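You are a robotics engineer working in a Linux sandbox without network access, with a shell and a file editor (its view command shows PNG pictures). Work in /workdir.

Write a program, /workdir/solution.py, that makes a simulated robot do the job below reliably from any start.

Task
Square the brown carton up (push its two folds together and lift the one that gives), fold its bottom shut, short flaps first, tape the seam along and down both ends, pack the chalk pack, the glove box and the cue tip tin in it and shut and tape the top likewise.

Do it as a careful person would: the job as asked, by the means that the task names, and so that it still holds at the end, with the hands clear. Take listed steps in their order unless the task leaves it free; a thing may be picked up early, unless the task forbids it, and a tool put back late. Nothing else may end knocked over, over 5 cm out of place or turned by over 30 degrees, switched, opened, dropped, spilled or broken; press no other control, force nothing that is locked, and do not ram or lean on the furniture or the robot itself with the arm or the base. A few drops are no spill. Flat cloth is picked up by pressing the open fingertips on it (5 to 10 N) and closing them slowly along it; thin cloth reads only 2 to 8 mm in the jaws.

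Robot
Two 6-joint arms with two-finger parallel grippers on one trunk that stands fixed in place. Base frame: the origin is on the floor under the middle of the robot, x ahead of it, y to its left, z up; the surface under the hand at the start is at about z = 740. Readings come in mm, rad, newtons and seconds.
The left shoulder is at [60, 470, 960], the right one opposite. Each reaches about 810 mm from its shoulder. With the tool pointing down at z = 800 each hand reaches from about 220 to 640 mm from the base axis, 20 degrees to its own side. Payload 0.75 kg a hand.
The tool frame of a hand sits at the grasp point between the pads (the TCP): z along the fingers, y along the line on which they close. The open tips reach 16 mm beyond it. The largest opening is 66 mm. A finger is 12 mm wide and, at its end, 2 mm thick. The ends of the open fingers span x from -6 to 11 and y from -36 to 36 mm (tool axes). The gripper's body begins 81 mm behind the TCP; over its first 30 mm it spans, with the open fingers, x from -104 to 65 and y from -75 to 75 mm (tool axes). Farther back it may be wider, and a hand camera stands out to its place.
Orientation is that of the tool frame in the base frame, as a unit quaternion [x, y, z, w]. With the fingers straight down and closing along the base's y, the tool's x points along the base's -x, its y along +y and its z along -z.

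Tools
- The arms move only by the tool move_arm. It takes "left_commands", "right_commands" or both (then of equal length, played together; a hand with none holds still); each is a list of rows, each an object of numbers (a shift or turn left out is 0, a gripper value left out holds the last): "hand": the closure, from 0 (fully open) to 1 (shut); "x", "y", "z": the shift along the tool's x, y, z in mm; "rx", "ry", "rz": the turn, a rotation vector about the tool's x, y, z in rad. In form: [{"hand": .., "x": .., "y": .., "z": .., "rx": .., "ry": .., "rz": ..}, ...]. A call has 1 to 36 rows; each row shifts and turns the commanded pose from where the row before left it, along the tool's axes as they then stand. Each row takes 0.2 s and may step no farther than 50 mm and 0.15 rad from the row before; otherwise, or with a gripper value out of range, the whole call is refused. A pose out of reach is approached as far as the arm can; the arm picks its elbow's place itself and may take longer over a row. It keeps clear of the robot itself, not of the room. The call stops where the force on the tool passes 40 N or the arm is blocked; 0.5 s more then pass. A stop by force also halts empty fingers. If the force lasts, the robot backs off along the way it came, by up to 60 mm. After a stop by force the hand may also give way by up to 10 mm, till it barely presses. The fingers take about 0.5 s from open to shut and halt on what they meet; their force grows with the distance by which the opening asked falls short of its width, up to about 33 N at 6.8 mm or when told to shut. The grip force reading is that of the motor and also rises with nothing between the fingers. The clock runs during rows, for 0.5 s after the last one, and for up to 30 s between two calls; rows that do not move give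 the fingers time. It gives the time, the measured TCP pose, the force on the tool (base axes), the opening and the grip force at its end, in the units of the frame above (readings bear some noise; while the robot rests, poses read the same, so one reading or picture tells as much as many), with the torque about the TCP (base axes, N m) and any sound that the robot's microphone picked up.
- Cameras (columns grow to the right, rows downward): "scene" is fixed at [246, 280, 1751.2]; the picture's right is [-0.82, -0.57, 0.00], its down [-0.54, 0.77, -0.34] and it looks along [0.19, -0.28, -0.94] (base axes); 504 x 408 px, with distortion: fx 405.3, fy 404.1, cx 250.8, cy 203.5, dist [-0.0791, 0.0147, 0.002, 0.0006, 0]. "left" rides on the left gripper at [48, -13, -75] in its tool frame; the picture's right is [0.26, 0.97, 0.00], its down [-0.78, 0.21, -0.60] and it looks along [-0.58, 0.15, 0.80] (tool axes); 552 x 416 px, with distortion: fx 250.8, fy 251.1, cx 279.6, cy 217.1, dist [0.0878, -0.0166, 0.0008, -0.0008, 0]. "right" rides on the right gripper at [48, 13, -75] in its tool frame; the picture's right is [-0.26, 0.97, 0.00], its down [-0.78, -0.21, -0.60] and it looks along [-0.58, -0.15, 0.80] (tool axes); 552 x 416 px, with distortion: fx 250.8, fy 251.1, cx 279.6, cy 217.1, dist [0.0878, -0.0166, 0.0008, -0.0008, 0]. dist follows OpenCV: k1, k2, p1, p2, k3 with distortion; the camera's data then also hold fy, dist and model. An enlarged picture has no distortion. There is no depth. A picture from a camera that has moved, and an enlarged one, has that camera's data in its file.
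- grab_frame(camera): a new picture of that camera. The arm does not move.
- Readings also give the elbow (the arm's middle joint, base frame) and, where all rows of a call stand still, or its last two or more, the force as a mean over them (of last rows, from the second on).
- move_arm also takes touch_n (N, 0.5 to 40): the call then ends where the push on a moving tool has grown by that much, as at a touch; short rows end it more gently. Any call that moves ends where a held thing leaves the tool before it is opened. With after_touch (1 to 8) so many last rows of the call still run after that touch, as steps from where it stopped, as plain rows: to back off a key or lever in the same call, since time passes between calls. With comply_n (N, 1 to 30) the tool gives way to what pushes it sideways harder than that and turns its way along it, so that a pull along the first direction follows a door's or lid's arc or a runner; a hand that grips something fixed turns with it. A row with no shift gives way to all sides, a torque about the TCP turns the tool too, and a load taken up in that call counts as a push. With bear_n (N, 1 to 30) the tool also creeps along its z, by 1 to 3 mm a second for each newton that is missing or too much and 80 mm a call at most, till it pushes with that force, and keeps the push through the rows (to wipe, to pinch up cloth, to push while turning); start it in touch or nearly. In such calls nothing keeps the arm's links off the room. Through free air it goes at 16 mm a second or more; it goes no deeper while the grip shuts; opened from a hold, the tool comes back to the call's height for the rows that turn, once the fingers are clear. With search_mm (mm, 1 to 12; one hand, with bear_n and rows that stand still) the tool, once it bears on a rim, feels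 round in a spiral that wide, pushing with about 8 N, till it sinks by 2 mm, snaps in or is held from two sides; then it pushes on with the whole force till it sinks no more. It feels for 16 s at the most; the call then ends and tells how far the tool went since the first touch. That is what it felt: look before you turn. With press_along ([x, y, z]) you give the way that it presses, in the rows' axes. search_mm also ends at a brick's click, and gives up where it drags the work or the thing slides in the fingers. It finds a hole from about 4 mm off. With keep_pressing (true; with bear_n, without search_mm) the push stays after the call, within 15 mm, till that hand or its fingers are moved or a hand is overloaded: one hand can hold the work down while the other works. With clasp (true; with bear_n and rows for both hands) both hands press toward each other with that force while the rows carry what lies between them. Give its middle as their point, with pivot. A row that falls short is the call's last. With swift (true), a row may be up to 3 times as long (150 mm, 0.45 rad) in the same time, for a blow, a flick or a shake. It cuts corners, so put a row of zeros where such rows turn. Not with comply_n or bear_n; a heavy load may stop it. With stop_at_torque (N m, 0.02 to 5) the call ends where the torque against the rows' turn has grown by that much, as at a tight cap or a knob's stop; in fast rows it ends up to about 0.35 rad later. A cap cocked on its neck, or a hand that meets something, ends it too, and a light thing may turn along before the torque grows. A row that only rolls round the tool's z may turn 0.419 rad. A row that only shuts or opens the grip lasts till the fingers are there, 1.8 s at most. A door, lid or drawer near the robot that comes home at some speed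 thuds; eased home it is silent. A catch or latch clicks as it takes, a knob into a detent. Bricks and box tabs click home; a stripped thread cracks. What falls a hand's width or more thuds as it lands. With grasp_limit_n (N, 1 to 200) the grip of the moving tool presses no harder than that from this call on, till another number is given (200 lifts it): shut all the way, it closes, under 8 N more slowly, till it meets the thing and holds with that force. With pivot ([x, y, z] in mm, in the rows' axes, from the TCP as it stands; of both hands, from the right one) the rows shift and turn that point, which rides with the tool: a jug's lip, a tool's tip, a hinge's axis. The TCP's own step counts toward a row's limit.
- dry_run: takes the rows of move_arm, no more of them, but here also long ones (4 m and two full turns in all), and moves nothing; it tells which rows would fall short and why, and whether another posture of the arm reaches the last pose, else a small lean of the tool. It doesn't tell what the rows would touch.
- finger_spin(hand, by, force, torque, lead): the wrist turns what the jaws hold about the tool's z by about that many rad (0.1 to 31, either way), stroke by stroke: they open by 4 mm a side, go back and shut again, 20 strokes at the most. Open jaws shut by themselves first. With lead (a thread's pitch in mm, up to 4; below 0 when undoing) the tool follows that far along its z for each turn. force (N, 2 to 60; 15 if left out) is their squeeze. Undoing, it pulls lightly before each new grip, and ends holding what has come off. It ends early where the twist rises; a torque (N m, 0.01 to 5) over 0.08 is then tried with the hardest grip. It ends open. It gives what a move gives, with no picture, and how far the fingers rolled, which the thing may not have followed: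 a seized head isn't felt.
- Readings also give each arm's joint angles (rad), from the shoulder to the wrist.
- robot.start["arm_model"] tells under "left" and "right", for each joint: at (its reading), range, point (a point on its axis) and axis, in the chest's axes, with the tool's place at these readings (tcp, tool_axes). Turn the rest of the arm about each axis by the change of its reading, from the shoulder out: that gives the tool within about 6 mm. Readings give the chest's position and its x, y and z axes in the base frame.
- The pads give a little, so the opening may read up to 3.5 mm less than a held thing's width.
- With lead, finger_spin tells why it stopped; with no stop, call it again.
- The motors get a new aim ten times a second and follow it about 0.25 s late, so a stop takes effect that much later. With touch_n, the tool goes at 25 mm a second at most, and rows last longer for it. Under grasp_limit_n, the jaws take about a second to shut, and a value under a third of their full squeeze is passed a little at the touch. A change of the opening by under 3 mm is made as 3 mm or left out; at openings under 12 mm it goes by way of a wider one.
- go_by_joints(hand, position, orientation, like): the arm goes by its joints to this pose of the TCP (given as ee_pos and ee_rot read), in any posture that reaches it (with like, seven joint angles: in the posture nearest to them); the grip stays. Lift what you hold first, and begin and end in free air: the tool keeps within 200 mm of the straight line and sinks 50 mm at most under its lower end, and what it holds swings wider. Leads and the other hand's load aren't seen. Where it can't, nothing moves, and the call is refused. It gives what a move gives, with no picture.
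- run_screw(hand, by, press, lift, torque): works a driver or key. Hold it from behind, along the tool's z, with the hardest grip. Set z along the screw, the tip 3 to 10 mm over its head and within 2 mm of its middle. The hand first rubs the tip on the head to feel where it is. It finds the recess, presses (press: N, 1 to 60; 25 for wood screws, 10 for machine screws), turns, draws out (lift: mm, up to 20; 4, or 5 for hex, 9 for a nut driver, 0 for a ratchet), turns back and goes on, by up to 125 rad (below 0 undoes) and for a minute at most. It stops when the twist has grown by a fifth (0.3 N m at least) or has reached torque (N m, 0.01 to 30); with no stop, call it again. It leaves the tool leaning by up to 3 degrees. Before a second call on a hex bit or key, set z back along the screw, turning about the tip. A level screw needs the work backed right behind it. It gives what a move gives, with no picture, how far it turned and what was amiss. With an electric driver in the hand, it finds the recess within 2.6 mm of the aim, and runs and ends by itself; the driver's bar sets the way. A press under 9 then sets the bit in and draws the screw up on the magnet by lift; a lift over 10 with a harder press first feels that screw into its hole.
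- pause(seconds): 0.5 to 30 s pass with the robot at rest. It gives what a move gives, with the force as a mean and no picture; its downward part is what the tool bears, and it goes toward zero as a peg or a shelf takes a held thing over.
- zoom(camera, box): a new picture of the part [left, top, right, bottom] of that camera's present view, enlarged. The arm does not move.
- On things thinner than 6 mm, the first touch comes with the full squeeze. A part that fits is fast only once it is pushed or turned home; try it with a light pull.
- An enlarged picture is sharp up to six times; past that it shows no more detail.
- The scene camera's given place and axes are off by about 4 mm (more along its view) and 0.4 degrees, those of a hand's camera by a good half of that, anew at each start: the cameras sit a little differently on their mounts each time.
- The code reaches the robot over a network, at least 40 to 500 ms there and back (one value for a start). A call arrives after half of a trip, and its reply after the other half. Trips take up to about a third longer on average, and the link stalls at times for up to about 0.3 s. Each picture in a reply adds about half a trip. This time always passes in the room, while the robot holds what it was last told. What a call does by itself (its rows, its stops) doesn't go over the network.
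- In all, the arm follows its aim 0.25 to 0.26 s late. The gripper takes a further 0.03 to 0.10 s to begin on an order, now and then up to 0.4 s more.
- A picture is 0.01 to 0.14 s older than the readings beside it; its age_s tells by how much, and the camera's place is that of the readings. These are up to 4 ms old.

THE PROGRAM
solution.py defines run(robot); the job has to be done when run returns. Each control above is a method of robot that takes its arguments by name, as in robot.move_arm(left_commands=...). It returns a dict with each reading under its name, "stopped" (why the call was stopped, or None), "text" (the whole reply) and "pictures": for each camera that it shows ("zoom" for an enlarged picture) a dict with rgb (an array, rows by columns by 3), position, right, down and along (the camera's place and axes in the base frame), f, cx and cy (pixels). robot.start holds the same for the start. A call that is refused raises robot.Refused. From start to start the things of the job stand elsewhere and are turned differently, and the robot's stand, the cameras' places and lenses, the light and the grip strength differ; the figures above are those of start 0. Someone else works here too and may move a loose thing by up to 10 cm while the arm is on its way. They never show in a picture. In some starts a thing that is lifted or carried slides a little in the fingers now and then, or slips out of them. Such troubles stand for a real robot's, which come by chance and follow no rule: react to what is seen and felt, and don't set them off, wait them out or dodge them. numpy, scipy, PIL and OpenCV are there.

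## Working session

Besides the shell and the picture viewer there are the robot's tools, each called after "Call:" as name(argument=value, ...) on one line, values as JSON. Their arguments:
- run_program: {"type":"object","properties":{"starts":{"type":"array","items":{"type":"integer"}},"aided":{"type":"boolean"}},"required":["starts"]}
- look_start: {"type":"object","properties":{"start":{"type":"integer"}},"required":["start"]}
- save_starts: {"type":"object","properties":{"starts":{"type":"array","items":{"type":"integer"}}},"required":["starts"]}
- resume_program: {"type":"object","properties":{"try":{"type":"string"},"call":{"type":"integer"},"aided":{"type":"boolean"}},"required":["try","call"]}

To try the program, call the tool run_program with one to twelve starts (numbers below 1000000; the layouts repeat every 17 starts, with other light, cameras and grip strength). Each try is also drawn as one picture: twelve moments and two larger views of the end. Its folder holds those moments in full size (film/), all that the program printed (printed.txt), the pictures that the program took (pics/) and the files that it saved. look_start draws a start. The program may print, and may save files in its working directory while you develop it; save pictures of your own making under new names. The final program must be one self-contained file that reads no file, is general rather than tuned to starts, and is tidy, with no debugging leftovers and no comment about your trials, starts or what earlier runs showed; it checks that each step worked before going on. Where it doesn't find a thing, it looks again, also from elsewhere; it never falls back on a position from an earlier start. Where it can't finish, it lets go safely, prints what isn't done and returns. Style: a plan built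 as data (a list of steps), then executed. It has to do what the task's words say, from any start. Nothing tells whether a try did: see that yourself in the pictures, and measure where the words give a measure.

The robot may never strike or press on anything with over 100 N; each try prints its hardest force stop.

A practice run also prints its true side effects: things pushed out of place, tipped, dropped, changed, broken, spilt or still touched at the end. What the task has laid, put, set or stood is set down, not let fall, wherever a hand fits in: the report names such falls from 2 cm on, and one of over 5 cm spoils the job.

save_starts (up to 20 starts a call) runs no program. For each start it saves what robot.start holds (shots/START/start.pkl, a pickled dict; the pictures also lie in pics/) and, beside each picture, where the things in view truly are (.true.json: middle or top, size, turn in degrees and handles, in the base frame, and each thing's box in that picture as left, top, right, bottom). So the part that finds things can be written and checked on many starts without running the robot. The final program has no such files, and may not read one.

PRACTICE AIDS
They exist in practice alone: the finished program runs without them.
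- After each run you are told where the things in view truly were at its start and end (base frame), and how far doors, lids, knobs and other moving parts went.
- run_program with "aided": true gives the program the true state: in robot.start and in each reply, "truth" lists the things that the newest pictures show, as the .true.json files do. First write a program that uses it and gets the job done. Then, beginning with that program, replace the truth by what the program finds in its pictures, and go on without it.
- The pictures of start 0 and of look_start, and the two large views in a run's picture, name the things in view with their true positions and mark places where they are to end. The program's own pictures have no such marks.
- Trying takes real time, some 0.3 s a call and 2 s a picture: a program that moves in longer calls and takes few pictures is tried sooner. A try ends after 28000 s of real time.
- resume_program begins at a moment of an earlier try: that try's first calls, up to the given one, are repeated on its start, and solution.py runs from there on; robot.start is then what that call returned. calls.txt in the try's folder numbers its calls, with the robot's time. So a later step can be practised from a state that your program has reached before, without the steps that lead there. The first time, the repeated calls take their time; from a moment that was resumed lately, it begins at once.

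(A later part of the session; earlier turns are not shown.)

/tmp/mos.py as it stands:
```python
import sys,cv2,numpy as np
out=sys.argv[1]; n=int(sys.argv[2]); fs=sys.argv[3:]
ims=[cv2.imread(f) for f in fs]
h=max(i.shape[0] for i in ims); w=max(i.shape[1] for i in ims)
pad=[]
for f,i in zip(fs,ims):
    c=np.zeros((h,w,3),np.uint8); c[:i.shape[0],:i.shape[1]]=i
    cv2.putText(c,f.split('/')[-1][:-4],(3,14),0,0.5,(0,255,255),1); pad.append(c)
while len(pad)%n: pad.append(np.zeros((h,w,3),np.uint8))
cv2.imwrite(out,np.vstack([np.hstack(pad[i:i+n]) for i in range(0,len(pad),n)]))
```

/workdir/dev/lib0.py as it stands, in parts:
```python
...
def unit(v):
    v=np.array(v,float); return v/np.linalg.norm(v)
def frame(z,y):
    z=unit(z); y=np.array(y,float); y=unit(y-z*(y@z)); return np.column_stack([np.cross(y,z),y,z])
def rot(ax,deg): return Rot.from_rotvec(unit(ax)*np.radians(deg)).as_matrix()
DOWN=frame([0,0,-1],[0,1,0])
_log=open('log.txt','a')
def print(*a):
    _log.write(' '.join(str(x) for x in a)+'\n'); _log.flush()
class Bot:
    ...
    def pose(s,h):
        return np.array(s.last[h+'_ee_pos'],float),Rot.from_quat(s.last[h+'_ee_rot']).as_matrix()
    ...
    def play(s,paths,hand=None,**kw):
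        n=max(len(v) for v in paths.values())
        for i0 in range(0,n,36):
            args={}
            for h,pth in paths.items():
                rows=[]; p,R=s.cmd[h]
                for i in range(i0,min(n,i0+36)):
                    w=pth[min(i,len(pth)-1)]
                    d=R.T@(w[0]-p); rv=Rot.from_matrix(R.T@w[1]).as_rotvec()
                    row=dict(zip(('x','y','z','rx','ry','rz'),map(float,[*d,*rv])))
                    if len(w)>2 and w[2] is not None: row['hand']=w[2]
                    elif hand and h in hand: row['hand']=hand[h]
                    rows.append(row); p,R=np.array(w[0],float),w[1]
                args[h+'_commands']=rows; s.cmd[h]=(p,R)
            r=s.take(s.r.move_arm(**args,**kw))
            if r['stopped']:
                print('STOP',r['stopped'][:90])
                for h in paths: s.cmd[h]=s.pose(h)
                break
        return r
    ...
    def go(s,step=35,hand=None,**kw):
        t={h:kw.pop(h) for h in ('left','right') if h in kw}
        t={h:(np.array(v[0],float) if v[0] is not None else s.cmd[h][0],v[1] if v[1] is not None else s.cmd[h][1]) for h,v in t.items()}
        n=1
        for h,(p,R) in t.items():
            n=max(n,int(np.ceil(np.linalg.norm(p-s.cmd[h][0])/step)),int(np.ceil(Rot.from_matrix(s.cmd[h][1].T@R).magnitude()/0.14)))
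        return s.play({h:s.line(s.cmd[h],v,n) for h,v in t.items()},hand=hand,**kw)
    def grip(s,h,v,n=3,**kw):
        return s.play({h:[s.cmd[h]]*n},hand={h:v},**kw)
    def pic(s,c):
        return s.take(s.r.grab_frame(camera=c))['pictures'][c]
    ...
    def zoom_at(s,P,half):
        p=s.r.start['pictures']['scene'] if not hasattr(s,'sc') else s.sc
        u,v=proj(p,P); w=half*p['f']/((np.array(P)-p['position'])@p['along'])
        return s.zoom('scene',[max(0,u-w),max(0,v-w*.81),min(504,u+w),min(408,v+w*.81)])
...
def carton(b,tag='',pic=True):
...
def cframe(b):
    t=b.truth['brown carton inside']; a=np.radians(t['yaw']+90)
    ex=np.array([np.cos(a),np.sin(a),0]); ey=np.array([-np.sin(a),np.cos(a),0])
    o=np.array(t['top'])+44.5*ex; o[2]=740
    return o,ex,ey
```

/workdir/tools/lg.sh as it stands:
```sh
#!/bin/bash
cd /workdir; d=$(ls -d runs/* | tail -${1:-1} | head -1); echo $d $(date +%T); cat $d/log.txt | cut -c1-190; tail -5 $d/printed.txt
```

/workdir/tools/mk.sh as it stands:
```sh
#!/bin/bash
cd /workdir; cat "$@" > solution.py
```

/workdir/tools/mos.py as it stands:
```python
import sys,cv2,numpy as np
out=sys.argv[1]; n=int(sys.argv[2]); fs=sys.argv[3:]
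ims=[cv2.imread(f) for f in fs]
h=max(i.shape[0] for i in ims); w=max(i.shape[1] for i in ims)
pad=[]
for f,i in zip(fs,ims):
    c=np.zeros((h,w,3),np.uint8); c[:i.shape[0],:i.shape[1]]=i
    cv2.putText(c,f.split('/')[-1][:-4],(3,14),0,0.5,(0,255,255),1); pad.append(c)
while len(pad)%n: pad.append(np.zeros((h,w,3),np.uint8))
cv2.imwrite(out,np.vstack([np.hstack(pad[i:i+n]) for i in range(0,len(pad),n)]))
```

```bash
cd /workdir; python3 - <<'EOF'
s=open('dev/lib0.py').read()
s=s.replace("""            if r['stopped']:
""","""            _dat.write(json.dumps({'stop':r['stopped'],'kw':{k:str(v) for k,v in kw.items()},'t':r['clock'],**{h:{'cp':list(s.cmd[h][0]),'cq':list(Rot.from_matrix(s.cmd[h][1]).as_quat()),**{k:r[h+'_'+k] for k in ('ee_pos','ee_rot','ft_force','ft_torque','joint angles','opening')}} for h in s.cmd}})+'\\n'); _dat.flush()
            if r['stopped']:
""")
s=s.replace("_log=open","import json\n_dat=open('data.jsonl','a')\n_log=open")
open('dev/lib0.py','w').write(s)
EOF
cat > dev/e3.py <<'EOF'
def run(robot):
    b=Bot(robot)
    p=robot.start['pictures']['scene']
    b.zoom_at([400,-315,748],30); b.zoom_at([340,-130,748],40)
    C=np.array([400,-450,880.])
    v=C-p['position']; v[2]=0; v=unit(v); Z=np.array([0,0,1.])
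    for y,g in ((v,0),(np.cross(Z,v),0),(np.cross(Z,v),1)):
        b.go(right=(C,frame(-Z,y)),hand={'right':g}); b.grip('right',g); b.zoom_at(C+[0,0,60],130); b.zoom_at(C+[0,0,20],60)
    rng=np.random.default_rng(0)
    for k in range(60):
        t={}
        for h,sg in (('left',1),('right',-1)):
            R=Rot.from_rotvec(rng.uniform(-1,1,3)*[.35,.3,.7]).as_matrix()@rot([0,1,0],-15)@DOWN
            t[h]=(np.array([380,sg*260,930])+rng.uniform(-1,1,3)*[70,110,60],R)
        b.go(**t)
EOF
tools/mk.sh dev/lib0.py dev/e3.py
```

```text
(no output)
```

Call:
run_program(starts=[8])

```text
start 8: the program ran to its end; ended at 132 s after 74 calls; force stops 0; side effects: none; picture: runs/007_start8/film.png
truly, at the start (base frame, mm): chalk pack middle [616.0, 193.0, 753.0], turned -109.0 degrees; brown carton inside top [410.0, -55.0, 818.0], turned -90.0 degrees; glove box middle [497.0, 154.0, 756.0], turned -129.0 degrees; cue tip tin middle [409.0, 254.0, 752.0], turned 49.0 degrees; brown carton back bottom flap middle [366.0, -205.0, 751.0], turned to 0.0 degrees (shut 90.0, open 0.0); brown carton front bottom flap middle [366.0, -55.0, 742.0], turned to 0.0 degrees (shut 90.0, open 0.0); brown carton right bottom flap middle [370.0, -240.0, 744.0], turned to -0.0 degrees (shut 90.0, open 0.0); brown carton left bottom flap middle [370.0, -20.0, 748.0], turned to 0.0 degrees (shut 90.0, open 0.0); brown carton back wall middle [455.0, -205.0, 751.0], turned to 178.0 degrees (shut 90.0, open 0.0); brown carton right wall middle [455.0, -240.0, 744.0], turned to 2.0 degrees (shut 90.0, open 0.0); brown carton left wall middle [455.0, -20.0, 748.0], turned to 2.0 degrees (shut 90.0, open 0.0); brown carton back top flap middle [544.0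, -205.0, 751.0], turned to 0.0 degrees (shut 90.0, open 0.0); brown carton right top flap middle [540.0, -240.0, 744.0], turned to -0.0 degrees (shut 90.0, open 0.0); brown carton front top flap middle [544.0, -55.0, 742.0], turned to 0.0 degrees (shut 90.0, open 0.0); brown carton left top flap middle [540.0, -20.0, 748.0], turned to 0.0 degrees (shut 90.0, open 0.0)
truly, at the end (base frame, mm): chalk pack middle [616.0, 193.0, 753.0], turned -109.0 degrees; brown carton inside top [410.0, -55.0, 818.0], turned -90.0 degrees; glove box middle [497.0, 154.0, 756.0], turned -129.0 degrees; cue tip tin middle [409.0, 254.0, 752.0], turned 49.0 degrees; brown carton back wall middle [455.0, -205.0, 751.0], turned to 178.0 degrees (shut 90.0, open 0.0); brown carton right wall middle [455.0, -240.0, 744.0], turned to 2.0 degrees (shut 90.0, open 0.0); brown carton back bottom flap middle [366.0, -205.0, 751.0], turned to 0.0 degrees (shut 90.0, open 0.0); brown carton right bottom flap middle [370.0, -240.0, 744.0], turned to -0.0 degrees (shut 90.0, open 0.0); brown carton back top flap middle [544.0, -205.0, 751.0], turned to 0.0 degrees (shut 90.0, open 0.0); brown carton right top flap middle [540.0, -240.0, 744.0], turned to -0.0 degrees (shut 90.0, open 0.0); brown carton front bottom flap middle [366.0, -55.0, 742.0], turned to 0.0 degrees (shut 90.0, open 0.0); brown carton left wall middle [455.0, -20.0, 748.0], turned to 2.0 degrees (shut 90.0, open 0.0); brown carton left bottom flap middle [370.0, -20.0, 748.0], turned to 0.0 degrees (shut 90.0, open 0.0); brown carton left top flap middle [540.0, -20.0, 748.0], turned to 0.0 degrees (shut 90.0, open 0.0); red tape gun middle [484.0, -463.0, 769.0], turned 5.0 degrees; leaflet middle [829.0, -130.0, 873.0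], turned -90.0 degrees
truly, parts that move: brown carton back bottom flap turns from 90 (shut) to 0 (open) degrees: 0 at the start, 0 to 0 on the way, 0 at the end; brown carton front bottom flap turns from 90 (shut) to 0 (open) degrees: 0 at the start, 0 to 0 on the way, 0 at the end; brown carton right bottom flap turns from 90 (shut) to 0 (open) degrees: -0 at the start, -0 to -0 on the way, -0 at the end; brown carton left bottom flap turns from 90 (shut) to 0 (open) degrees: 0 at the start, 0 to 0 on the way, 0 at the end; brown carton back wall turns from 90 (shut) to 0 (open) degrees: 178 at the start, 178 to 178 on the way, 178 at the end; brown carton right wall turns from 90 (shut) to 0 (open) degrees: 2 at the start, 2 to 2 on the way, 2 at the end; brown carton left wall turns from 90 (shut) to 0 (open) degrees: 2 at the start, 2 to 2 on the way, 2 at the end; brown carton back top flap turns from 90 (shut) to 0 (open) degrees: 0 at the start, 0 to 0 on the way, 0 at the end
```

```bash
cd /workdir; tools/lg.sh; d=$(ls -d runs/* | tail -1); python3 tools/mos.py /tmp/a.png 4 $d/pics/*zoom.png
```

```text
runs/007_start8 12:09:10
```

View /tmp/a.png

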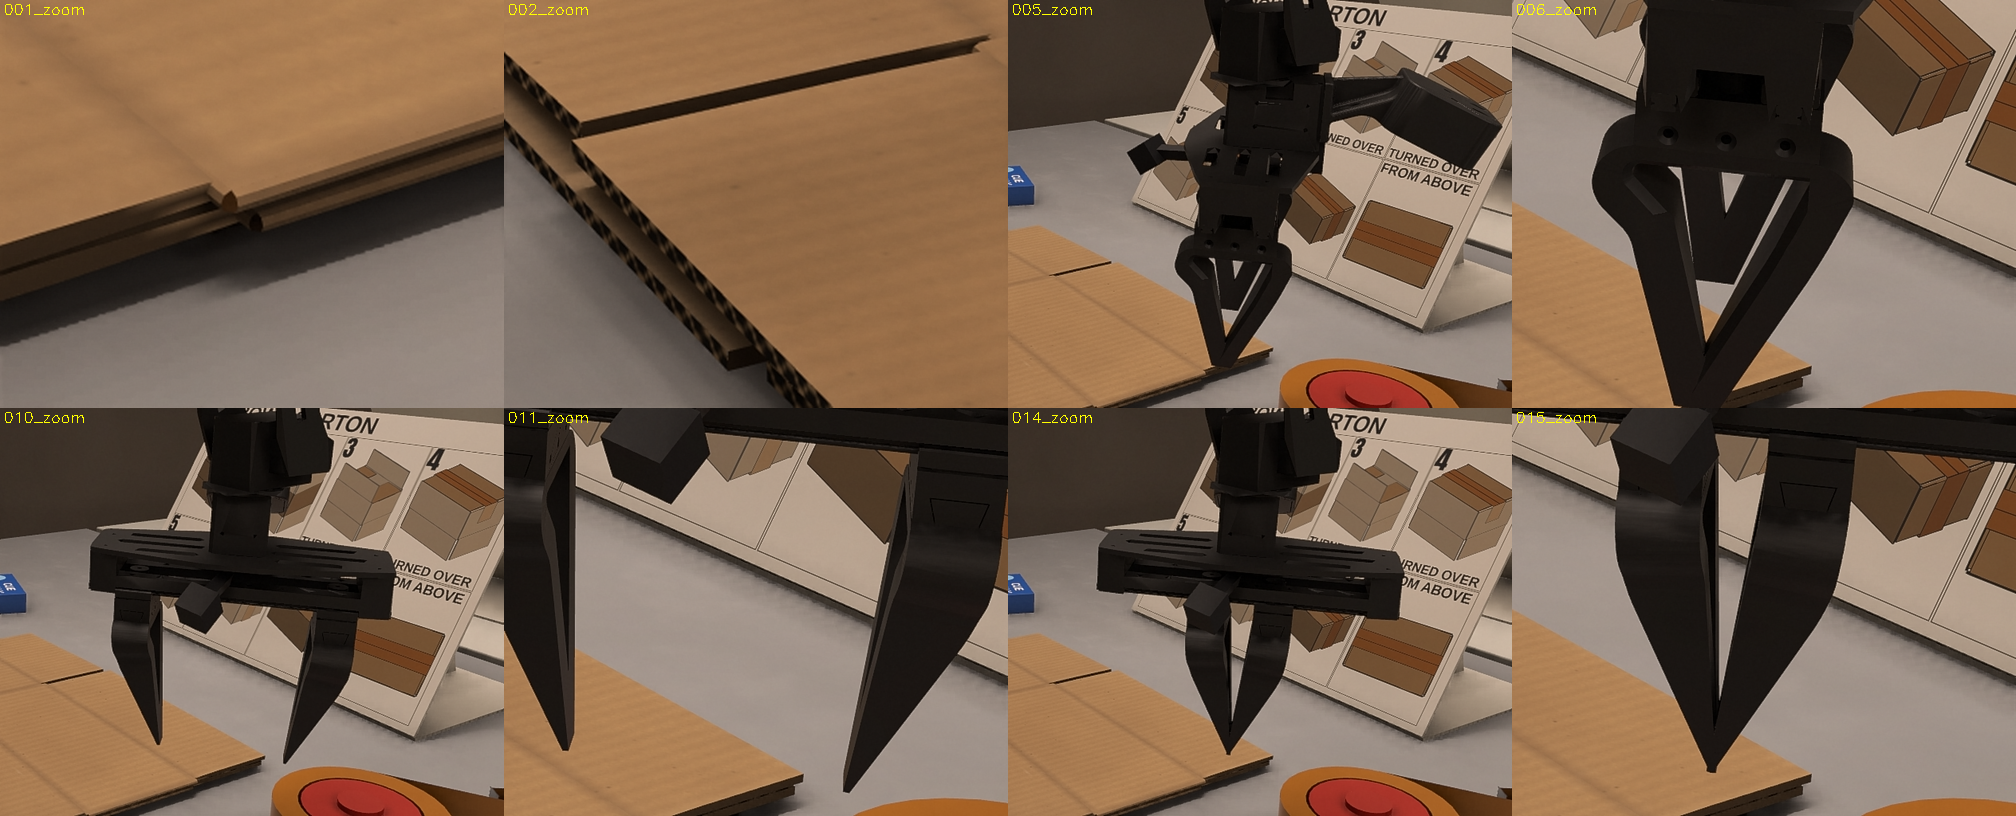

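```bash
cd /workdir; cat > dev/kin.py <<'EOF'
import numpy as np, pickle, json
from scipy.spatial.transform import Rotation as Rot
np.set_printoptions(precision=3, suppress=True, linewidth=200)
J=[0,1,3,4,5,6]
def rv(a,t):
    K=np.array([[0,-a[2],a[1]],[a[2],0,-a[0]],[-a[1],a[0],0]]); return np.eye(3)+np.sin(t)*K+(1-np.cos(t))*K@K
class Kin:
    def __init__(s,m,chest=(0,0,960)):
        s.q0=np.array(m['at'])[J]; s.lim=np.array(m['range'])[J]
        s.pt=np.array(m['point'])[J]+chest; s.ax=np.array(m['axis'])[J]; s.ax/=np.linalg.norm(s.ax,axis=1)[:,None]
        s.p=np.array(m['tcp'])+chest; s.R=Rot.from_matrix(np.array(m['tool_axes']).T).as_matrix()
    def fk(s,q):
        R=np.eye(3); t=np.zeros(3); pts=[]; axs=[]
        for i in range(6):
            pts.append(R@s.pt[i]+t); axs.append(R@s.ax[i])
            Q=rv(s.ax[i],q[i]-s.q0[i]); t=t+R@(s.pt[i]-Q@s.pt[i]); R=R@Q
        p=R@s.p+t; pts=np.array(pts); axs=np.array(axs)
        return p,R@s.R,np.vstack([np.cross(axs,p-pts).T,axs.T]),pts
    def ik(s,p,R,q,it=30):
        q=np.array(q,float)
        for _ in range(it):
            a,B,Jm,_=s.fk(q); e=np.r_[p-a,200*Rot.from_matrix(R@B.T).as_rotvec()]
            if np.abs(e).max()<1e-3: break
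            Jm=Jm*np.array([1,1,1,200,200,200])[:,None]
            d=np.linalg.solve(Jm.T@Jm+4*np.eye(6),Jm.T@e); q+=d*min(1,0.4/np.abs(d).max())
        return q,np.linalg.norm(e)
def load(start=8):
    st=pickle.load(open(f'/workdir/shots/{start}/start.pkl','rb'))
    return {h:Kin(st['arm_model'][h]) for h in ('left','right')}
EOF
cat > dev/ident.py <<'EOF'
import sys; sys.path.insert(0,'dev')
from kin import *
K=load(8)
D=[json.loads(l) for l in open('runs/007_start8/data.jsonl')][6:]
for h in K:
    k=K[h]; E=[];T=[];dq=[];fe=[]; prev=None
    for d in D:
        r=d[h]; q=np.array(r['joint angles'])[J]; p=np.array(r['ee_pos']); R=Rot.from_quat(r['ee_rot']).as_matrix()
        a,B,Jm,_=k.fk(q); fe.append(np.r_[a-p,np.degrees(Rot.from_matrix(B@R.T).as_rotvec())])
        qm,_=k.ik(p,R,q); qc,e=k.ik(np.array(r['cp']),Rot.from_quat(r['cq']).as_matrix(),q)
        tau=Jm.T@np.r_[np.array(r['ft_force'])/1000,r['ft_torque']]
        if prev is not None: E.append(qc-qm); T.append(tau); dq.append(qc-prev)
        prev=qc
    E,T,dq,fe=map(np.array,(E,T,dq,fe))
    print(h,'fk err',fe.mean(0),fe.std(0))
    for j in range(6):
        A=np.c_[E[:,j],np.ones(len(E))]; c=np.linalg.lstsq(A,T[:,j],rcond=None)[0]
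        up=dq[:,j]>0.05; dn=dq[:,j]<-0.05
        print(j,'kp,c',c,'res',(A@c-T[:,j]).std().round(3),'err up',E[up,j].mean().round(4),E[up,j].std().round(4),'dn',E[dn,j].mean().round(4),E[dn,j].std().round(4),'tau',T[up,j].mean().round(2),T[dn,j].mean().round(2))
    print(k.fk(np.zeros(6)))
EOF
python3 dev/ident.py
```

```text
left fk err [-0.09   0.026 -0.034 -0.005  0.017  0.018] [0.217 0.271 0.262 0.062 0.064 0.067]
0 kp,c [-36.01   -0.099] res 0.365 err up 0.0035 0.0029 dn -0.0054 0.0031 tau -0.26 0.1
1 kp,c [-4.02   0.217] res 0.429 err up 0.0087 0.0031 dn -0.0103 0.0048 tau 0.28 0.24
2 kp,c [-145.724   -0.199] res 0.731 err up 0.0064 0.0033 dn -0.0122 0.005 tau -1.38 1.73
3 kp,c [-1.439  0.06 ] res 0.158 err up -0.0013 0.0054 dn -0.0072 0.0056 tau 0.07 0.06
4 kp,c [55.513  0.178] res 0.897 err up 0.0044 0.0045 dn -0.0043 0.004 tau 0.61 -0.16
5 kp,c [-3.295  0.012] res 0.052 err up 0.0071 0.0047 dn -0.0055 0.0063 tau -0.05 0.05
(array([ 119.522,  470.023, 1759.708]), array([[ 1.   ,  0.001, -0.001],
       [-0.001,  1.   ,  0.   ],
       [ 0.001, -0.   ,  1.   ]]), array([[  0.023, 799.708, 499.698,   0.02 , 199.744,  -0.02 ],
       [-59.522,   0.001,   0.001,   0.021,  -0.006,   0.011],
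       [  0.   , -59.522,   0.017,   0.   ,   0.053,  -0.   ],
       [  0.   ,  -0.   ,  -0.   ,   0.   ,   0.   ,   0.   ],
       [  0.   ,   1.   ,   1.   ,  -0.   ,   1.   ,  -0.   ],
       [ -1.   ,   0.   ,   0.   ,  -1.   ,  -0.   ,  -1.   ]]), array([[  60.   ,  470.   ,  912.   ],
       [  60.   ,  470.   ,  960.   ],
       [ 119.54 ,  470.009, 1260.01 ],
       [ 119.564,  469.997, 1459.98 ],
       [ 119.576,  469.99 , 1559.964],
       [ 119.549,  470.042, 1664.688]]))
right fk err [-0.005 -0.033  0.024 -0.014  0.011  0.005] [0.247 0.232 0.262 0.055 0.068 0.061]
0 kp,c [-23.697  -0.046] res 0.314 err up 0.0028 0.0022 dn -0.0047 0.003 tau -0.11 0.1
1 kp,c [-0.329  0.149] res 0.478 err up 0.0063 0.0036 dn -0.0119 0.0035 tau 0.17 0.1
2 kp,c [-157.828    0.114] res 0.88 err up 0.008 0.0043 dn -0.0085 0.0037 tau -1.49 1.89
3 kp,c [3.19  0.051] res 0.156 err up -0.0014 0.0048 dn -0.0103 0.008 tau 0.03 0.03
4 kp,c [45.152  0.006] res 1.012 err up 0.0029 0.0034 dn -0.0029 0.0047 tau 0.57 -0.43
5 kp,c [-4.364  0.001] res 0.042 err up 0.0097 0.0056 dn -0.0051 0.0052 tau -0.06 0.04
(array([ 119.39 , -470.027, 1759.762]), array([[ 1.   , -0.001, -0.001],
       [ 0.001,  1.   ,  0.   ],
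       [ 0.001, -0.   ,  1.   ]]), array([[  0.027, 799.762, 499.712,  -0.018, 199.75 ,   0.047],
       [ 59.39 ,   0.071,   0.044,  -0.204,  -0.002,  -0.106],
       [ -0.   , -59.39 ,   0.164,  -0.   ,   0.159,   0.   ],
       [  0.   ,  -0.   ,  -0.   ,  -0.   ,   0.   ,  -0.   ],
       [  0.   ,   1.   ,   1.   ,  -0.   ,   1.   ,   0.   ],
       [  1.   ,   0.   ,  -0.   ,   1.   ,   0.   ,   1.   ]]), array([[  60.   , -470.   ,  911.9  ],
       [  60.   , -470.   ,  960.   ],
       [ 119.554, -469.972, 1260.05 ],
       [ 119.618, -470.035, 1460.038],
       [ 119.549, -469.957, 1560.012],
       [ 119.498, -469.981, 1664.738]]))
```

```bash
cd /workdir; cat > dev/ident2.py <<'EOF'
import sys; sys.path.insert(0,'dev')
from kin import *
K=load(8)
D=[json.loads(l) for l in open('runs/007_start8/data.jsonl')][6:]
for h in K:
    k=K[h]; rows=[]
    for d in D:
        r=d[h]; q=np.array(r['joint angles'])[J]; p=np.array(r['ee_pos']); R=Rot.from_quat(r['ee_rot']).as_matrix()
        a,B,Jm,_=k.fk(q); Jm[:3]/=1000
        qm,_=k.ik(p,R,q); qc,e=k.ik(np.array(r['cp']),Rot.from_quat(r['cq']).as_matrix(),q)
        rows.append((Jm,qc-qm,np.r_[r['ft_force'],r['ft_torque']]))
    for name,f in [('inv',lambda Jm:np.linalg.inv(Jm.T)[:3]),('posonly',lambda Jm:np.linalg.pinv(Jm[:3].T))]+[(f'damp{l}',lambda Jm,l=l:(np.linalg.inv(Jm@Jm.T+l*np.eye(6))@Jm)[:3]) for l in (1e-3,1e-2)]:
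        A=np.vstack([-f(Jm)*e for Jm,e,w in rows]); y=np.concatenate([w[:3] for _,_,w in rows])
        c=np.linalg.lstsq(A,y,rcond=None)[0]; print(h,name,c,(A@c-y).std(),y.std())
    T=np.array([Jm.T@w for Jm,e,w in rows]); E=np.array([e for _,e,_ in rows])
    print(np.corrcoef(T.T,E.T)[:6,6:])
EOF
python3 dev/ident2.py
```

```text
left inv [ 23.067  80.778  63.916  -7.986 -25.211   5.786] 1.2054949528976755 3.0674070664180046
left posonly [     34.604      60.        186.826     -24.662      66.587 -257066.933] 1.4429733560845444 3.0674070664180046
left damp0.001 [ 23.736  82.385  66.514  -7.504 -24.991   6.262] 1.2014693085359303 3.0674070664180046
left damp0.01 [ 28.56   96.493  88.82  -10.824 -22.449   8.111] 1.1844306803937792 3.0674070664180046
[[-0.479 -0.527  0.451  0.324 -0.325 -0.444]
 [ 0.003 -0.092 -0.472  0.053 -0.023  0.012]
 [ 0.188  0.773 -0.893 -0.019  0.308  0.133]
 [-0.114  0.176 -0.369 -0.06   0.001 -0.082]
 [ 0.203  0.848 -0.87  -0.033  0.338  0.146]
 [-0.214 -0.189  0.089 -0.144 -0.189 -0.488]]
right inv [ 14.385  82.74   75.154 -21.727 -19.179   8.563] 1.4057904018330023 3.2626174828665055
right posonly [    25.92      46.634    227.957     20.203    121.914 -29654.657] 1.6276073312173494 3.2626174828665055
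right damp0.001 [ 15.1    84.165  78.189 -22.535 -19.282   8.915] 1.4075162019482306 3.2626174828665055
right damp0.01 [ 19.294  96.754 104.103 -29.267 -19.269  11.227] 1.4295764358906116 3.2626174828665055
[[-0.327 -0.38   0.401  0.19  -0.224 -0.328]
 [ 0.307  0.006 -0.505  0.054  0.351  0.235]
 [ 0.264  0.779 -0.862 -0.058  0.277  0.369]
 [-0.195  0.018 -0.136  0.156  0.183 -0.224]
 [ 0.222  0.848 -0.83  -0.061  0.205  0.345]
 [-0.124 -0.366  0.428  0.183 -0.35  -0.689]]
```

```bash
cd /workdir; cat >> dev/lib0.py <<'EOF'
SIDE={'left':1,'right':-1}
Z=np.array([0,0,1.])
def Ry(t): c,s=np.cos(t),np.sin(t); return np.array([[c,0,s],[0,1,0],[-s,0,c]])
def Rz(t): c,s=np.cos(t),np.sin(t); return np.array([[c,-s,0],[s,c,0],[0,0,1]])
def fk(h,q):
    S=np.array([60,470*SIDE[h],960.]); A=Rz(q[0]); B=A@Ry(q[1]+q[2]); C=B@Rz(q[3]); R=C@Ry(q[4])@Rz(q[5])
    E=S+A@Ry(q[1])@[59.55,0,300]; W=E+300*B[:,2]; p=W+199.7*R[:,2]
    ax=np.array([Z,A[:,1],A[:,1],B[:,2],C[:,1],R[:,2]]); pt=np.array([S,S,E,W,W,W])
    return p,R,np.vstack([np.cross(ax,p-pt).T,ax.T])
def ik(h,p,R,near):
    d=p-199.7*R[:,2]-[60,470*SIDE[h],960.]; q0=np.arctan2(d[1],d[0]); r=np.hypot(d[0],d[1]); D=np.linalg.norm(d)
    a,a0=np.hypot(59.55,300),np.arctan2(59.55,300)
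    e=np.arccos(np.clip((D*D-a*a-300**2)/(600*a),-1,1)); q1=np.arctan2(r,d[2])-np.arctan2(300*np.sin(e),a+300*np.cos(e))-a0; q2=e+a0
    M=(Rz(q0)@Ry(q1+q2)).T@R; best=None
    for s in (1,-1):
        q=np.array([q0,q1,q2,np.arctan2(s*M[1,2],s*M[0,2]),s*np.arccos(np.clip(M[2,2],-1,1)),np.arctan2(s*M[2,1],-s*M[2,0])])
        if best is None or np.abs(q-near).sum()<np.abs(best-near).sum(): best=q
    return best
def joints(b,h):
    q=np.array(b.last[h+'_joint angles'])[[0,1,3,4,5,6]]; return q*([-1,1,1,-1,1,-1] if h=='left' else 1)
KP=np.array([85,450,350,60,90,15.])
def loaded(b,h,p,R,F):
    q=ik(h,np.array(p,float),R,joints(b,h)); J=fk(h,q)[2]
    return fk(h,q+J[:3].T@np.array(F,float)/1000/KP)[:2]
EOF
cat > dev/e4.py <<'EOF'
def run(robot):
    b=Bot(robot); carton(b)
    for tl,tr,zl,zr in ((15,15,2,2),(35,0,2,2),(35,35,3,7),(0,35,2,7),(35,35,5,9)):
        b.pic('scene')
        o,ex,ey=cframe(b)
        P=lambda x,y,z:o+ex*x+ey*y+Z*z
        RL=rot(ex,-tl)@frame(-Z,ex); RR=rot(ex,tr)@frame(-Z,-ex)
        tip=lambda R:R@np.array([-4,0,16.])
        T=lambda y,z,R,h,F=0:loaded(b,h,P(0,y,z)-tip(R),R,ey*F)
        b.go(left=T(128,60,RL,'left'),right=T(-280,60,RR,'right'),hand={'left':0.5,'right':0.5})
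        b.go(left=T(128,zl-3,RL,'left'),right=T(-280,zr-3,RR,'right'),step=10)
        print('---',tl,tr,zl,zr)
        for F in (4,10,15,20):
            b.go(left=T(110,zl-2,RL,'left',-F),right=T(-260,zr-2+(F-4)*1.0,RR,'right',F),step=6); b.pic('scene')
            print(F,'angle',b.truth['brown carton left wall']['now'],b.truth['brown carton back wall']['centre'],*[(b.pose(h)[0]+tip(b.pose(h)[1])-o,b.last[h+'_ft_force']) for h in SIDE])
            if b.truth['brown carton left wall']['now']>5: return
        b.zoom_at(P(0,-260,10),50)
        b.go(left=T(125,zl,RL,'left'),right=T(-275,zr,RR,'right'),step=15)
        b.go(left=T(128,60,RL,'left'),right=T(-280,60,RR,'right'))
EOF
tools/mk.sh dev/lib0.py dev/e4.py
```

```text
(no output)
```

Call:
run_program(starts=[8], aided=true)

```text
start 8: the program ran to its end; ended at 67 s after 71 calls; force stops 0; side effects: none; picture: runs/008_start8/film.png
truly, at the start (base frame, mm): chalk pack middle [616.0, 193.0, 753.0], turned -109.0 degrees; brown carton inside top [410.0, -55.0, 818.0], turned -90.0 degrees; glove box middle [497.0, 154.0, 756.0], turned -129.0 degrees; cue tip tin middle [409.0, 254.0, 752.0], turned 49.0 degrees; brown carton back bottom flap middle [366.0, -205.0, 751.0], turned to 0.0 degrees (shut 90.0, open 0.0); brown carton front bottom flap middle [366.0, -55.0, 742.0], turned to 0.0 degrees (shut 90.0, open 0.0); brown carton right bottom flap middle [370.0, -240.0, 744.0], turned to -0.0 degrees (shut 90.0, open 0.0); brown carton left bottom flap middle [370.0, -20.0, 748.0], turned to 0.0 degrees (shut 90.0, open 0.0); brown carton back wall middle [455.0, -205.0, 751.0], turned to 178.0 degrees (shut 90.0, open 0.0); brown carton right wall middle [455.0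, -240.0, 744.0], turned to 2.0 degrees (shut 90.0, open 0.0); brown carton left wall middle [455.0, -20.0, 748.0], turned to 2.0 degrees (shut 90.0, open 0.0); brown carton back top flap middle [544.0, -205.0, 751.0], turned to 0.0 degrees (shut 90.0, open 0.0); brown carton right top flap middle [540.0, -240.0, 744.0], turned to -0.0 degrees (shut 90.0, open 0.0); brown carton front top flap middle [544.0, -55.0, 742.0], turned to 0.0 degrees (shut 90.0, open 0.0); brown carton left top flap middle [540.0, -20.0, 748.0], turned to 0.0 degrees (shut 90.0, open 0.0)
truly, at the end (base frame, mm): chalk pack middle [616.0, 193.0, 753.0], turned -109.0 degrees; brown carton inside top [406.0, -43.0, 818.0], turned -93.0 degrees; glove box middle [503.0, 158.0, 756.0], turned -128.0 degrees; cue tip tin middle [409.0, 254.0, 752.0], turned 49.0 degrees; brown carton left wall middle [452.0, -10.0, 748.0], turned to 2.0 degrees (shut 90.0, open 0.0); brown carton right wall middle [441.0, -230.0, 744.0], turned to 2.0 degrees (shut 90.0, open 0.0); brown carton left bottom flap middle [368.0, -6.0, 748.0], turned to -0.1 degrees (shut 90.0, open 0.0); red tape gun middle [484.0, -463.0, 769.0], turned 5.0 degrees; brown carton left top flap middle [537.0, -14.0, 748.0], turned to 0.0 degrees (shut 90.0, open 0.0); brown carton right top flap middle [526.0, -234.0, 744.0], turned to -0.0 degrees (shut 90.0, open 0.0); brown carton back wall middle [443.0, -195.0, 751.0], turned to 178.0 degrees (shut 90.0, open 0.0); brown carton right bottom flap middle [357.0, -225.0, 744.0], turned to -0.0 degrees (shut 90.0, open 0.0); brown carton back top flap middle [532.0, -199.0, 751.0], turned to 0.0 degrees (shut 90.0, open 0.0); brown carton front bottom flap middle [362.0, -40.0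, 742.0], turned to 0.3 degrees (shut 90.0, open 0.0); brown carton back bottom flap middle [354.0, -190.0, 751.0], turned to 0.0 degrees (shut 90.0, open 0.0); leaflet middle [829.0, -130.0, 873.0], turned -90.0 degrees
truly, parts that move: brown carton back bottom flap turns from 90 (shut) to 0 (open) degrees: 0 at the start, 0 to 0 on the way, 0 at the end; brown carton front bottom flap turns from 90 (shut) to 0 (open) degrees: 0 at the start, 0 to 0.4 on the way, 0.3 at the end; brown carton right bottom flap turns from 90 (shut) to 0 (open) degrees: -0 at the start, -0 to -0 on the way, -0 at the end; brown carton left bottom flap turns from 90 (shut) to 0 (open) degrees: 0 at the start, -0.1 to 0 on the way, -0.1 at the end; brown carton back wall turns from 90 (shut) to 0 (open) degrees: 178 at the start, 175.5 to 178 on the way, 178 at the end; brown carton right wall turns from 90 (shut) to 0 (open) degrees: 2 at the start, 2 to 4.6 on the way, 2 at the end; brown carton left wall turns from 90 (shut) to 0 (open) degrees: 2 at the start, 2 to 4.6 on the way, 2 at the end; brown carton back top flap turns from 90 (shut) to 0 (open) degrees: 0 at the start, 0 to 0 on the way, 0 at the end
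```

```bash
cd /workdir; tools/lg.sh | sed 's/array//g'
```

```text
runs/008_start8 12:13:50
 bB=0 bt=0 bW=178 fB=0 ft=0 lB=0 lt=0 lW=2 rB=-0 rt=-0 rW=2
--- 15 15 2 2
4 angle 2.0 [455.0, -205.0, 751.0] (([ -2.7, 106.7,   2.4]), [-6.1, 8.1, 3.6]) (([  -0.5, -258.5,    3.9]), [-3.7, -6.6, 5.1])
10 angle 2.0 [455.0, -205.0, 751.0] (([ -2.4, 106.5,   2.4]), [-5.7, 13.9, 4.7]) (([  -0.4, -258.7,    3.7]), [3.1, -10.0, 1.2])
15 angle 2.0 [452.0, -205.0, 751.0] (([ -2.3, 106.7,   2.3]), [-3.5, 17.1, 4.4]) (([  -4.2, -257.9,    3.7]), [3.6, -12.6, -3.8])
20 angle 2.0 [452.0, -205.0, 754.0] (([ -1.8, 106.9,   2.4]), [-3.0, 21.6, 5.0]) (([  -5. , -258. ,    7.2]), [2.3, -20.0, -2.9])
--- 35 0 2 2
4 angle 2.0 [452.0, -198.0, 751.0] (([  0.8, 112.4,   4.8]), [-8.5, 12.7, 6.6]) (([  -3.4, -256.8,    1.9]), [-5.6, -6.1, 1.3])
10 angle 2.0 [451.0, -198.0, 751.0] (([  1.1, 112. ,   4.8]), [-5.8, 14.6, 5.8]) (([  -4.9, -257.3,    2. ]), [-1.8, -9.4, 0.0])
15 angle 2.0 [450.0, -198.0, 752.0] (([  1. , 111.4,   4.6]), [-6.7, 20.5, 8.5]) (([  -6.2, -257.6,    3.2]), [2.9, -12.8, -4.4])
20 angle 2.0 [450.0, -199.0, 754.0] (([  1.2, 111.1,   4.6]), [-6.5, 26.6, 8.6]) (([  -6.4, -258.2,    6.4]), [3.6, -19.0, -5.3])
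--- 35 35 3 7
4 angle 2.0 [448.0, -196.0, 751.0] (([  0.1, 108.5,   4.8]), [-6.2, 8.7, 5.1]) (([  -8.1, -254.1,    8.8]), [-4.7, -3.5, 4.7])
10 angle 2.0 [448.0, -197.0, 751.0] (([  0.2, 108.1,   4.8]), [-4.2, 12.3, 3.9]) (([  -9. , -254.3,    8.7]), [1.2, -8.4, -2.8])
15 angle 2.0 [449.0, -197.0, 751.0] (([  0.3, 107.4,   5. ]), [-1.6, 14.6, 4.4]) (([ -10.8, -254.6,   10.2]), [0.4, -12.1, -5.2])
20 angle 2.0 [449.0, -197.0, 754.0] (([  0.5, 107.3,   4.8]), [-4.9, 22.2, 6.3]) (([ -10.8, -254.4,   15.2]), [-1.2, -18.5, -4.5])
--- 0 35 2 7
4 angle 2.0 [447.0, -199.0, 751.0] (([  0.6, 105.6,   1.4]), [0.8, 1.5, 3.7]) (([  -9.4, -257.5,    8.8]), [-5.8, -6.6, 5.3])
10 angle 2.0 [447.0, -199.0, 751.0] (([  1.1, 105.4,   0.9]), [-7.1, 15.2, 2.2]) (([  -9.6, -257.7,    8.7]), [1.3, -10.0, -1.1])
15 angle 2.0 [446.0, -199.0, 751.0] (([  1.5, 105.1,   1.1]), [-8.7, 22.5, 3.3]) (([ -12.2, -257.4,   10.3]), [1.5, -13.6, -4.2])
20 angle 3.9 [446.0, -199.0, 756.0] (([  1.8, 104.9,   1. ]), [-0.2, 19.1, 4.7]) (([ -11.1, -257.4,   15. ]), [2.6, -19.4, -3.7])
--- 35 35 5 9
4 angle 2.0 [443.0, -194.0, 751.0] (([  0.5, 107. ,   6. ]), [-5.4, 6.7, 5.3]) (([ -12.5, -253.9,    9.5]), [-3.7, -3.2, 1.9])
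10 angle 2.0 [443.0, -195.0, 751.0] (([  1.3, 106.3,   6.2]), [-1.9, 10.6, 3.2]) (([ -13.7, -254.3,    9.1]), [-0.5, -7.5, -1.7])
15 angle 2.0 [444.0, -195.0, 752.0] (([  1.4, 105.9,   6.2]), [-4.2, 14.8, 4.2]) (([ -13.4, -254. ,   11.5]), [0.3, -11.5, -4.4])
20 angle 4.5 [444.0, -194.0, 757.0] (([  1.6, 105.7,   6.4]), [-2.3, 18.9, 4.6]) (([ -13.5, -253.7,   16.8]), [0.9, -16.7, -5.2])
```

```bash
cd /workdir; cat > dev/e4.py <<'EOF'
def run(robot):
    b=Bot(robot); carton(b)
    cfg=((0,0,2,2),(0,15,2,3),(15,25,2,7),(0,35,2,10),(0,35,2,5),(0,35,2,7.5))
    for i,(tl,tr,zl,zr) in enumerate(cfg):
        b.pic('scene')
        o,ex,ey=cframe(b)
        P=lambda x,y,z:o+ex*x+ey*y+Z*z
        RL=rot(ex,-tl)@frame(-Z,ex); RR=rot(ex,tr)@frame(-Z,-ex)
        tip=lambda R:R@np.array([-4,0,16.])
        T=lambda y,z,R,h,F=0:loaded(b,h,P(0,y,z)-tip(R),R,ey*F)
        tp=lambda h:b.pose(h)[0]+tip(b.pose(h)[1])-o
        b.go(left=T(128,60,RL,'left'),right=T(-280,60,RR,'right'),hand={'left':0.5,'right':0.5})
        b.go(left=T(128,zl-3,RL,'left'),right=T(-280,zr-3,RR,'right'),step=10)
        print('---',tl,tr,zl,zr)
        for F,dz in ((4,0),(10,0),(12,24),(16,24),(19,24),(22,24),(25,24)):
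            b.go(left=T(107,zl-2,RL,'left',-F),right=T(-258,zr-2+dz,RR,'right',F),step=6); b.pic('scene')
            th=b.truth['brown carton left wall']['now']
            print(F,'angle',th,b.truth['brown carton back wall']['centre'][2],*[(tp(h)[1:],b.last[h+'_ft_force'][1]) for h in SIDE])
            if th>3.5: break
        if i==len(cfg)-1 or th>8: break
        b.go(left=T(125,zl,RL,'left'),right=T(-275,zr,RR,'right'),step=15)
        b.go(left=T(128,60,RL,'left'),right=T(-280,60,RR,'right'))
    for a in (6,10,14,18,24,30,40,50,60,70,80,90):
        F=max(2.,F*0.72); t=np.radians(a); RR=rot(ex,max(0,tr-a/2))@frame(-Z,-ex)
        b.go(left=T(107,zl-2,RL,'left',-F),right=T(-108-150*np.cos(t),zr+8+150*np.sin(t),RR,'right',F),step=6); b.pic('scene')
        print(a,round(F),'angle',b.truth['brown carton left wall']['now'],b.truth['brown carton back wall']['centre'],*[(tp(h)[1:],b.last[h+'_ft_force'][1]) for h in SIDE])
EOF
tools/mk.sh dev/lib0.py dev/e4.py
```

```text
(no output)
```

Call:
run_program(starts=[8], aided=true)

```text
start 8: the program ran to its end; ended at 76 s after 83 calls; force stops 0; side effects: carton right is still touched; carton back is still touched; carton left is still touched; picture: runs/009_start8/film.png
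truly, at the start (base frame, mm): chalk pack middle [616.0, 193.0, 753.0], turned -109.0 degrees; brown carton inside top [410.0, -55.0, 818.0], turned -90.0 degrees; glove box middle [497.0, 154.0, 756.0], turned -129.0 degrees; cue tip tin middle [409.0, 254.0, 752.0], turned 49.0 degrees; brown carton back bottom flap middle [366.0, -205.0, 751.0], turned to 0.0 degrees (shut 90.0, open 0.0); brown carton front bottom flap middle [366.0, -55.0, 742.0], turned to 0.0 degrees (shut 90.0, open 0.0); brown carton right bottom flap middle [370.0, -240.0, 744.0], turned to -0.0 degrees (shut 90.0, open 0.0); brown carton left bottom flap middle [370.0, -20.0, 748.0], turned to 0.0 degrees (shut 90.0, open 0.0); brown carton back wall middle [455.0, -205.0, 751.0], turned to 178.0 degrees (shut 90.0, open 0.0); brown carton right wall middle [455.0, -240.0, 744.0], turned to 2.0 degrees (shut 90.0, open 0.0); brown carton left wall middle [455.0, -20.0, 748.0], turned to 2.0 degrees (shut 90.0, open 0.0); brown carton back top flap middle [544.0, -205.0, 751.0], turned to 0.0 degrees (shut 90.0, open 0.0); brown carton right top flap middle [540.0, -240.0, 744.0], turned to -0.0 degrees (shut 90.0, open 0.0); brown carton front top flap middle [544.0, -55.0, 742.0], turned to 0.0 degrees (shut 90.0, open 0.0); brown carton left top flap middle [540.0, -20.0, 748.0], turned to 0.0 degrees (shut 90.0, open 0.0)
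truly, at the end (base frame, mm): brown carton middle [488.0, -15.0, 769.0], turned -89.0 degrees; chalk pack middle [616.0, 193.0, 753.0], turned -109.0 degrees; glove box middle [497.0, 154.0, 756.0], turned -129.0 degrees; cue tip tin middle [409.0, 254.0, 752.0], turned 49.0 degrees; brown carton left wall middle [486.0, 41.0, 798.0], turned to 30.6 degrees (shut 90.0, open 0.0); brown carton right wall middle [491.0, -176.0, 849.0], turned to 30.6 degrees (shut 90.0, open 0.0); brown carton left bottom flap middle [402.0, 39.0, 798.0], turned to -0.1 degrees (shut 90.0, open 0.0); brown carton left top flap middle [571.0, 42.0, 798.0], turned to 0.0 degrees (shut 90.0, open 0.0); brown carton back wall middle [490.0, -120.0, 878.0], turned to 149.4 degrees (shut 90.0, open 0.0); brown carton right bottom flap middle [406.0, -177.0, 849.0], turned to -0.0 degrees (shut 90.0, open 0.0); brown carton right top flap middle [576.0, -174.0, 849.0], turned to -0.0 degrees (shut 90.0, open 0.0); brown carton front bottom flap middle [399.0, -16.0, 769.0], turned to 0.3 degrees (shut 90.0, open 0.0); brown carton back bottom flap middle [401.0, -122.0, 878.0], turned to 0.0 degrees (shut 90.0, open 0.0); brown carton back top flap middle [578.0, -118.0, 878.0], turned to 0.0 degrees (shut 90.0, open 0.0); red tape gun middle [484.0, -463.0, 769.0], turned 5.0 degrees; leaflet middle [829.0, -130.0, 873.0], turned -90.0 degrees
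truly, parts that move: brown carton back bottom flap turns from 90 (shut) to 0 (open) degrees: 0 at the start, 0 to 0 on the way, 0 at the end; brown carton front bottom flap turns from 90 (shut) to 0 (open) degrees: 0 at the start, 0 to 0.3 on the way, 0.3 at the end; brown carton right bottom flap turns from 90 (shut) to 0 (open) degrees: -0 at the start, -0 to -0 on the way, -0 at the end; brown carton left bottom flap turns from 90 (shut) to 0 (open) degrees: 0 at the start, -0.1 to 0 on the way, -0.1 at the end; brown carton back wall turns from 90 (shut) to 0 (open) degrees: 178 at the start, 137.9 to 178 on the way, 149.4 at the end; brown carton right wall turns from 90 (shut) to 0 (open) degrees: 2 at the start, 2 to 42.1 on the way, 30.6 at the end; brown carton left wall turns from 90 (shut) to 0 (open) degrees: 2 at the start, 2 to 42.1 on the way, 30.6 at the end; brown carton back top flap turns from 90 (shut) to 0 (open) degrees: 0 at the start, 0 to 0 on the way, 0 at the end
```

```bash
cd /workdir; tools/lg.sh | sed 's/array//g; s/[()]//g'
```

```text
runs/009_start8 12:17:13
 bB=0 bt=0 bW=178 fB=0 ft=0 lB=0 lt=0 lW=2 rB=-0 rt=-0 rW=2
--- 0 0 2 2
4 angle 2.0 751.0 [110.5,   0.1], 13.0 [-259.9,    1.4], -9.5
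10 angle 2.0 751.0 [110.2,   0. ], 13.2 [-260.1,    1.4], -14.8
12 angle 2.0 759.0 [109.3,   0.1], 14.6 [-260.8,   13. ], -12.8
16 angle 2.0 760.0 [109.2,   0.1], 27.6 [-260.8,   14.5], -17.3
19 angle 2.0 760.0 [109.1,  -0. ], 20.5 [-260.9,   14.8], -18.1
22 angle 2.0 760.0 [109.,  -0.], 28.3 [-261.2,   15.2], -22.7
25 angle 2.0 760.0 [108.9,  -0.1], 18.8 [-261.3,   15.4], -25.2
--- 0 15 2 3
4 angle 2.0 751.0 [104.1,   0.8], 12.9 [-261.3,    3.9], -9.1
10 angle 2.0 751.0 [104. ,   0.7], 12.7 [-261.2,    3.8], -14.4
12 angle 2.0 760.0 [104.2,   0.7], 14.9 [-260.5,   15.7], -12.9
16 angle 2.0 760.0 [104.2,   0.6], 19.6 [-260.3,   16.3], -16.4
19 angle 2.0 760.0 [104.4,   0.6], 28.4 [-260.3,   16.5], -19.0
22 angle 2.0 760.0 [104.4,   0.5], 23.9 [-260.2,   16.8], -21.6
25 angle 2.0 760.0 [104.3,   0.4], 17.2 [-260.3,   17.1], -25.4
--- 15 25 2 7
4 angle 2.0 751.0 [109.9,   2.4], 12.3 [-254.9,    6.1], -4.6
10 angle 2.0 751.0 [109.9,   2.3], 18.6 [-255. ,    6.1], -10.0
12 angle 6.4 763.0 [108.3,   2.5], 12.3 [-254.9,   21. ], -11.5
--- 0 35 2 10
4 angle 2.0 751.0 [105.7,   1.8], 12.8 [-257.8,    8.6], -6.7
10 angle 2.0 751.0 [105.5,   1.3], 13.7 [-257.9,    8.6], -11.6
12 angle 8.2 767.0 [105.6,   1.3], 18.3 [-256.4,   25.6], -11.6
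6 9 angle 8.3 [456.0, -196.0, 769.0] [105.3,   1.4], 7.0 [-256.9,   28.2], -9.7
10 6 angle 8.3 [455.0, -196.0, 774.0] [105.1,   1.4], 5.6 [-256.5,   35.2], -7.7
14 4 angle 8.3 [456.0, -195.0, 781.0] [105.3,   1.4], 1.9 [-256. ,   45.5], -6.3
18 3 angle 8.3 [456.0, -193.0, 788.0] [105.6,   1.4], 6.2 [-254.9,   54.8], -5.3
24 2 angle 7.9 [458.0, -190.0, 799.0] [107.7,   1.5], 7.3 [-251.3,   69.6], -5.7
30 2 angle 7.9 [459.0, -186.0, 808.0] [108.8,   1.4], 0.0 [-247.9,   82.9], -7.3
40 2 angle 7.9 [462.0, -180.0, 823.0] [110.8,   1.1], 2.1 [-241.6,  104.6], -8.5
50 2 angle 42.1 [461.0, -146.0, 860.0] [113.4,   0.9], 2.9 [-212. ,  123.9], -4.8
60 2 angle 38.4 [465.0, -141.0, 872.0] [114.9,   0.9], 4.8 [-205.2,  146.3], -13.6
70 2 angle 35.1 [473.0, -133.0, 878.0] [121.8,   0.5], 7.2 [-196.8,  158.5], -20.0
80 2 angle 32.9 [482.0, -124.0, 881.0] [129.9,   0.6], 11.0 [-188.3,  165.2], -24.6
STOP stopped in row 5 right hand: the arm was blocked hand on something outside; the comman
90 2 angle 30.6 [490.0, -120.0, 878.0] [138.2,   0.8], 4.5 [-183.8,  163. ], 2.9
```

```bash
cd /workdir; python3 - <<'EOF'
import cv2,glob,numpy as np
fs=sorted(glob.glob('/workdir/runs/009_start8/pics/*scene.png'))[-8:]
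ims=[cv2.resize(cv2.imread(f)[90:350,130:430],None,fx=1.3,fy=1.3,interpolation=cv2.INTER_CUBIC) for f in fs]
cv2.imwrite('/tmp/a.png',np.vstack([np.hstack(ims[:4]),np.hstack(ims[4:])]))
EOF
```

```text
(no output)
```

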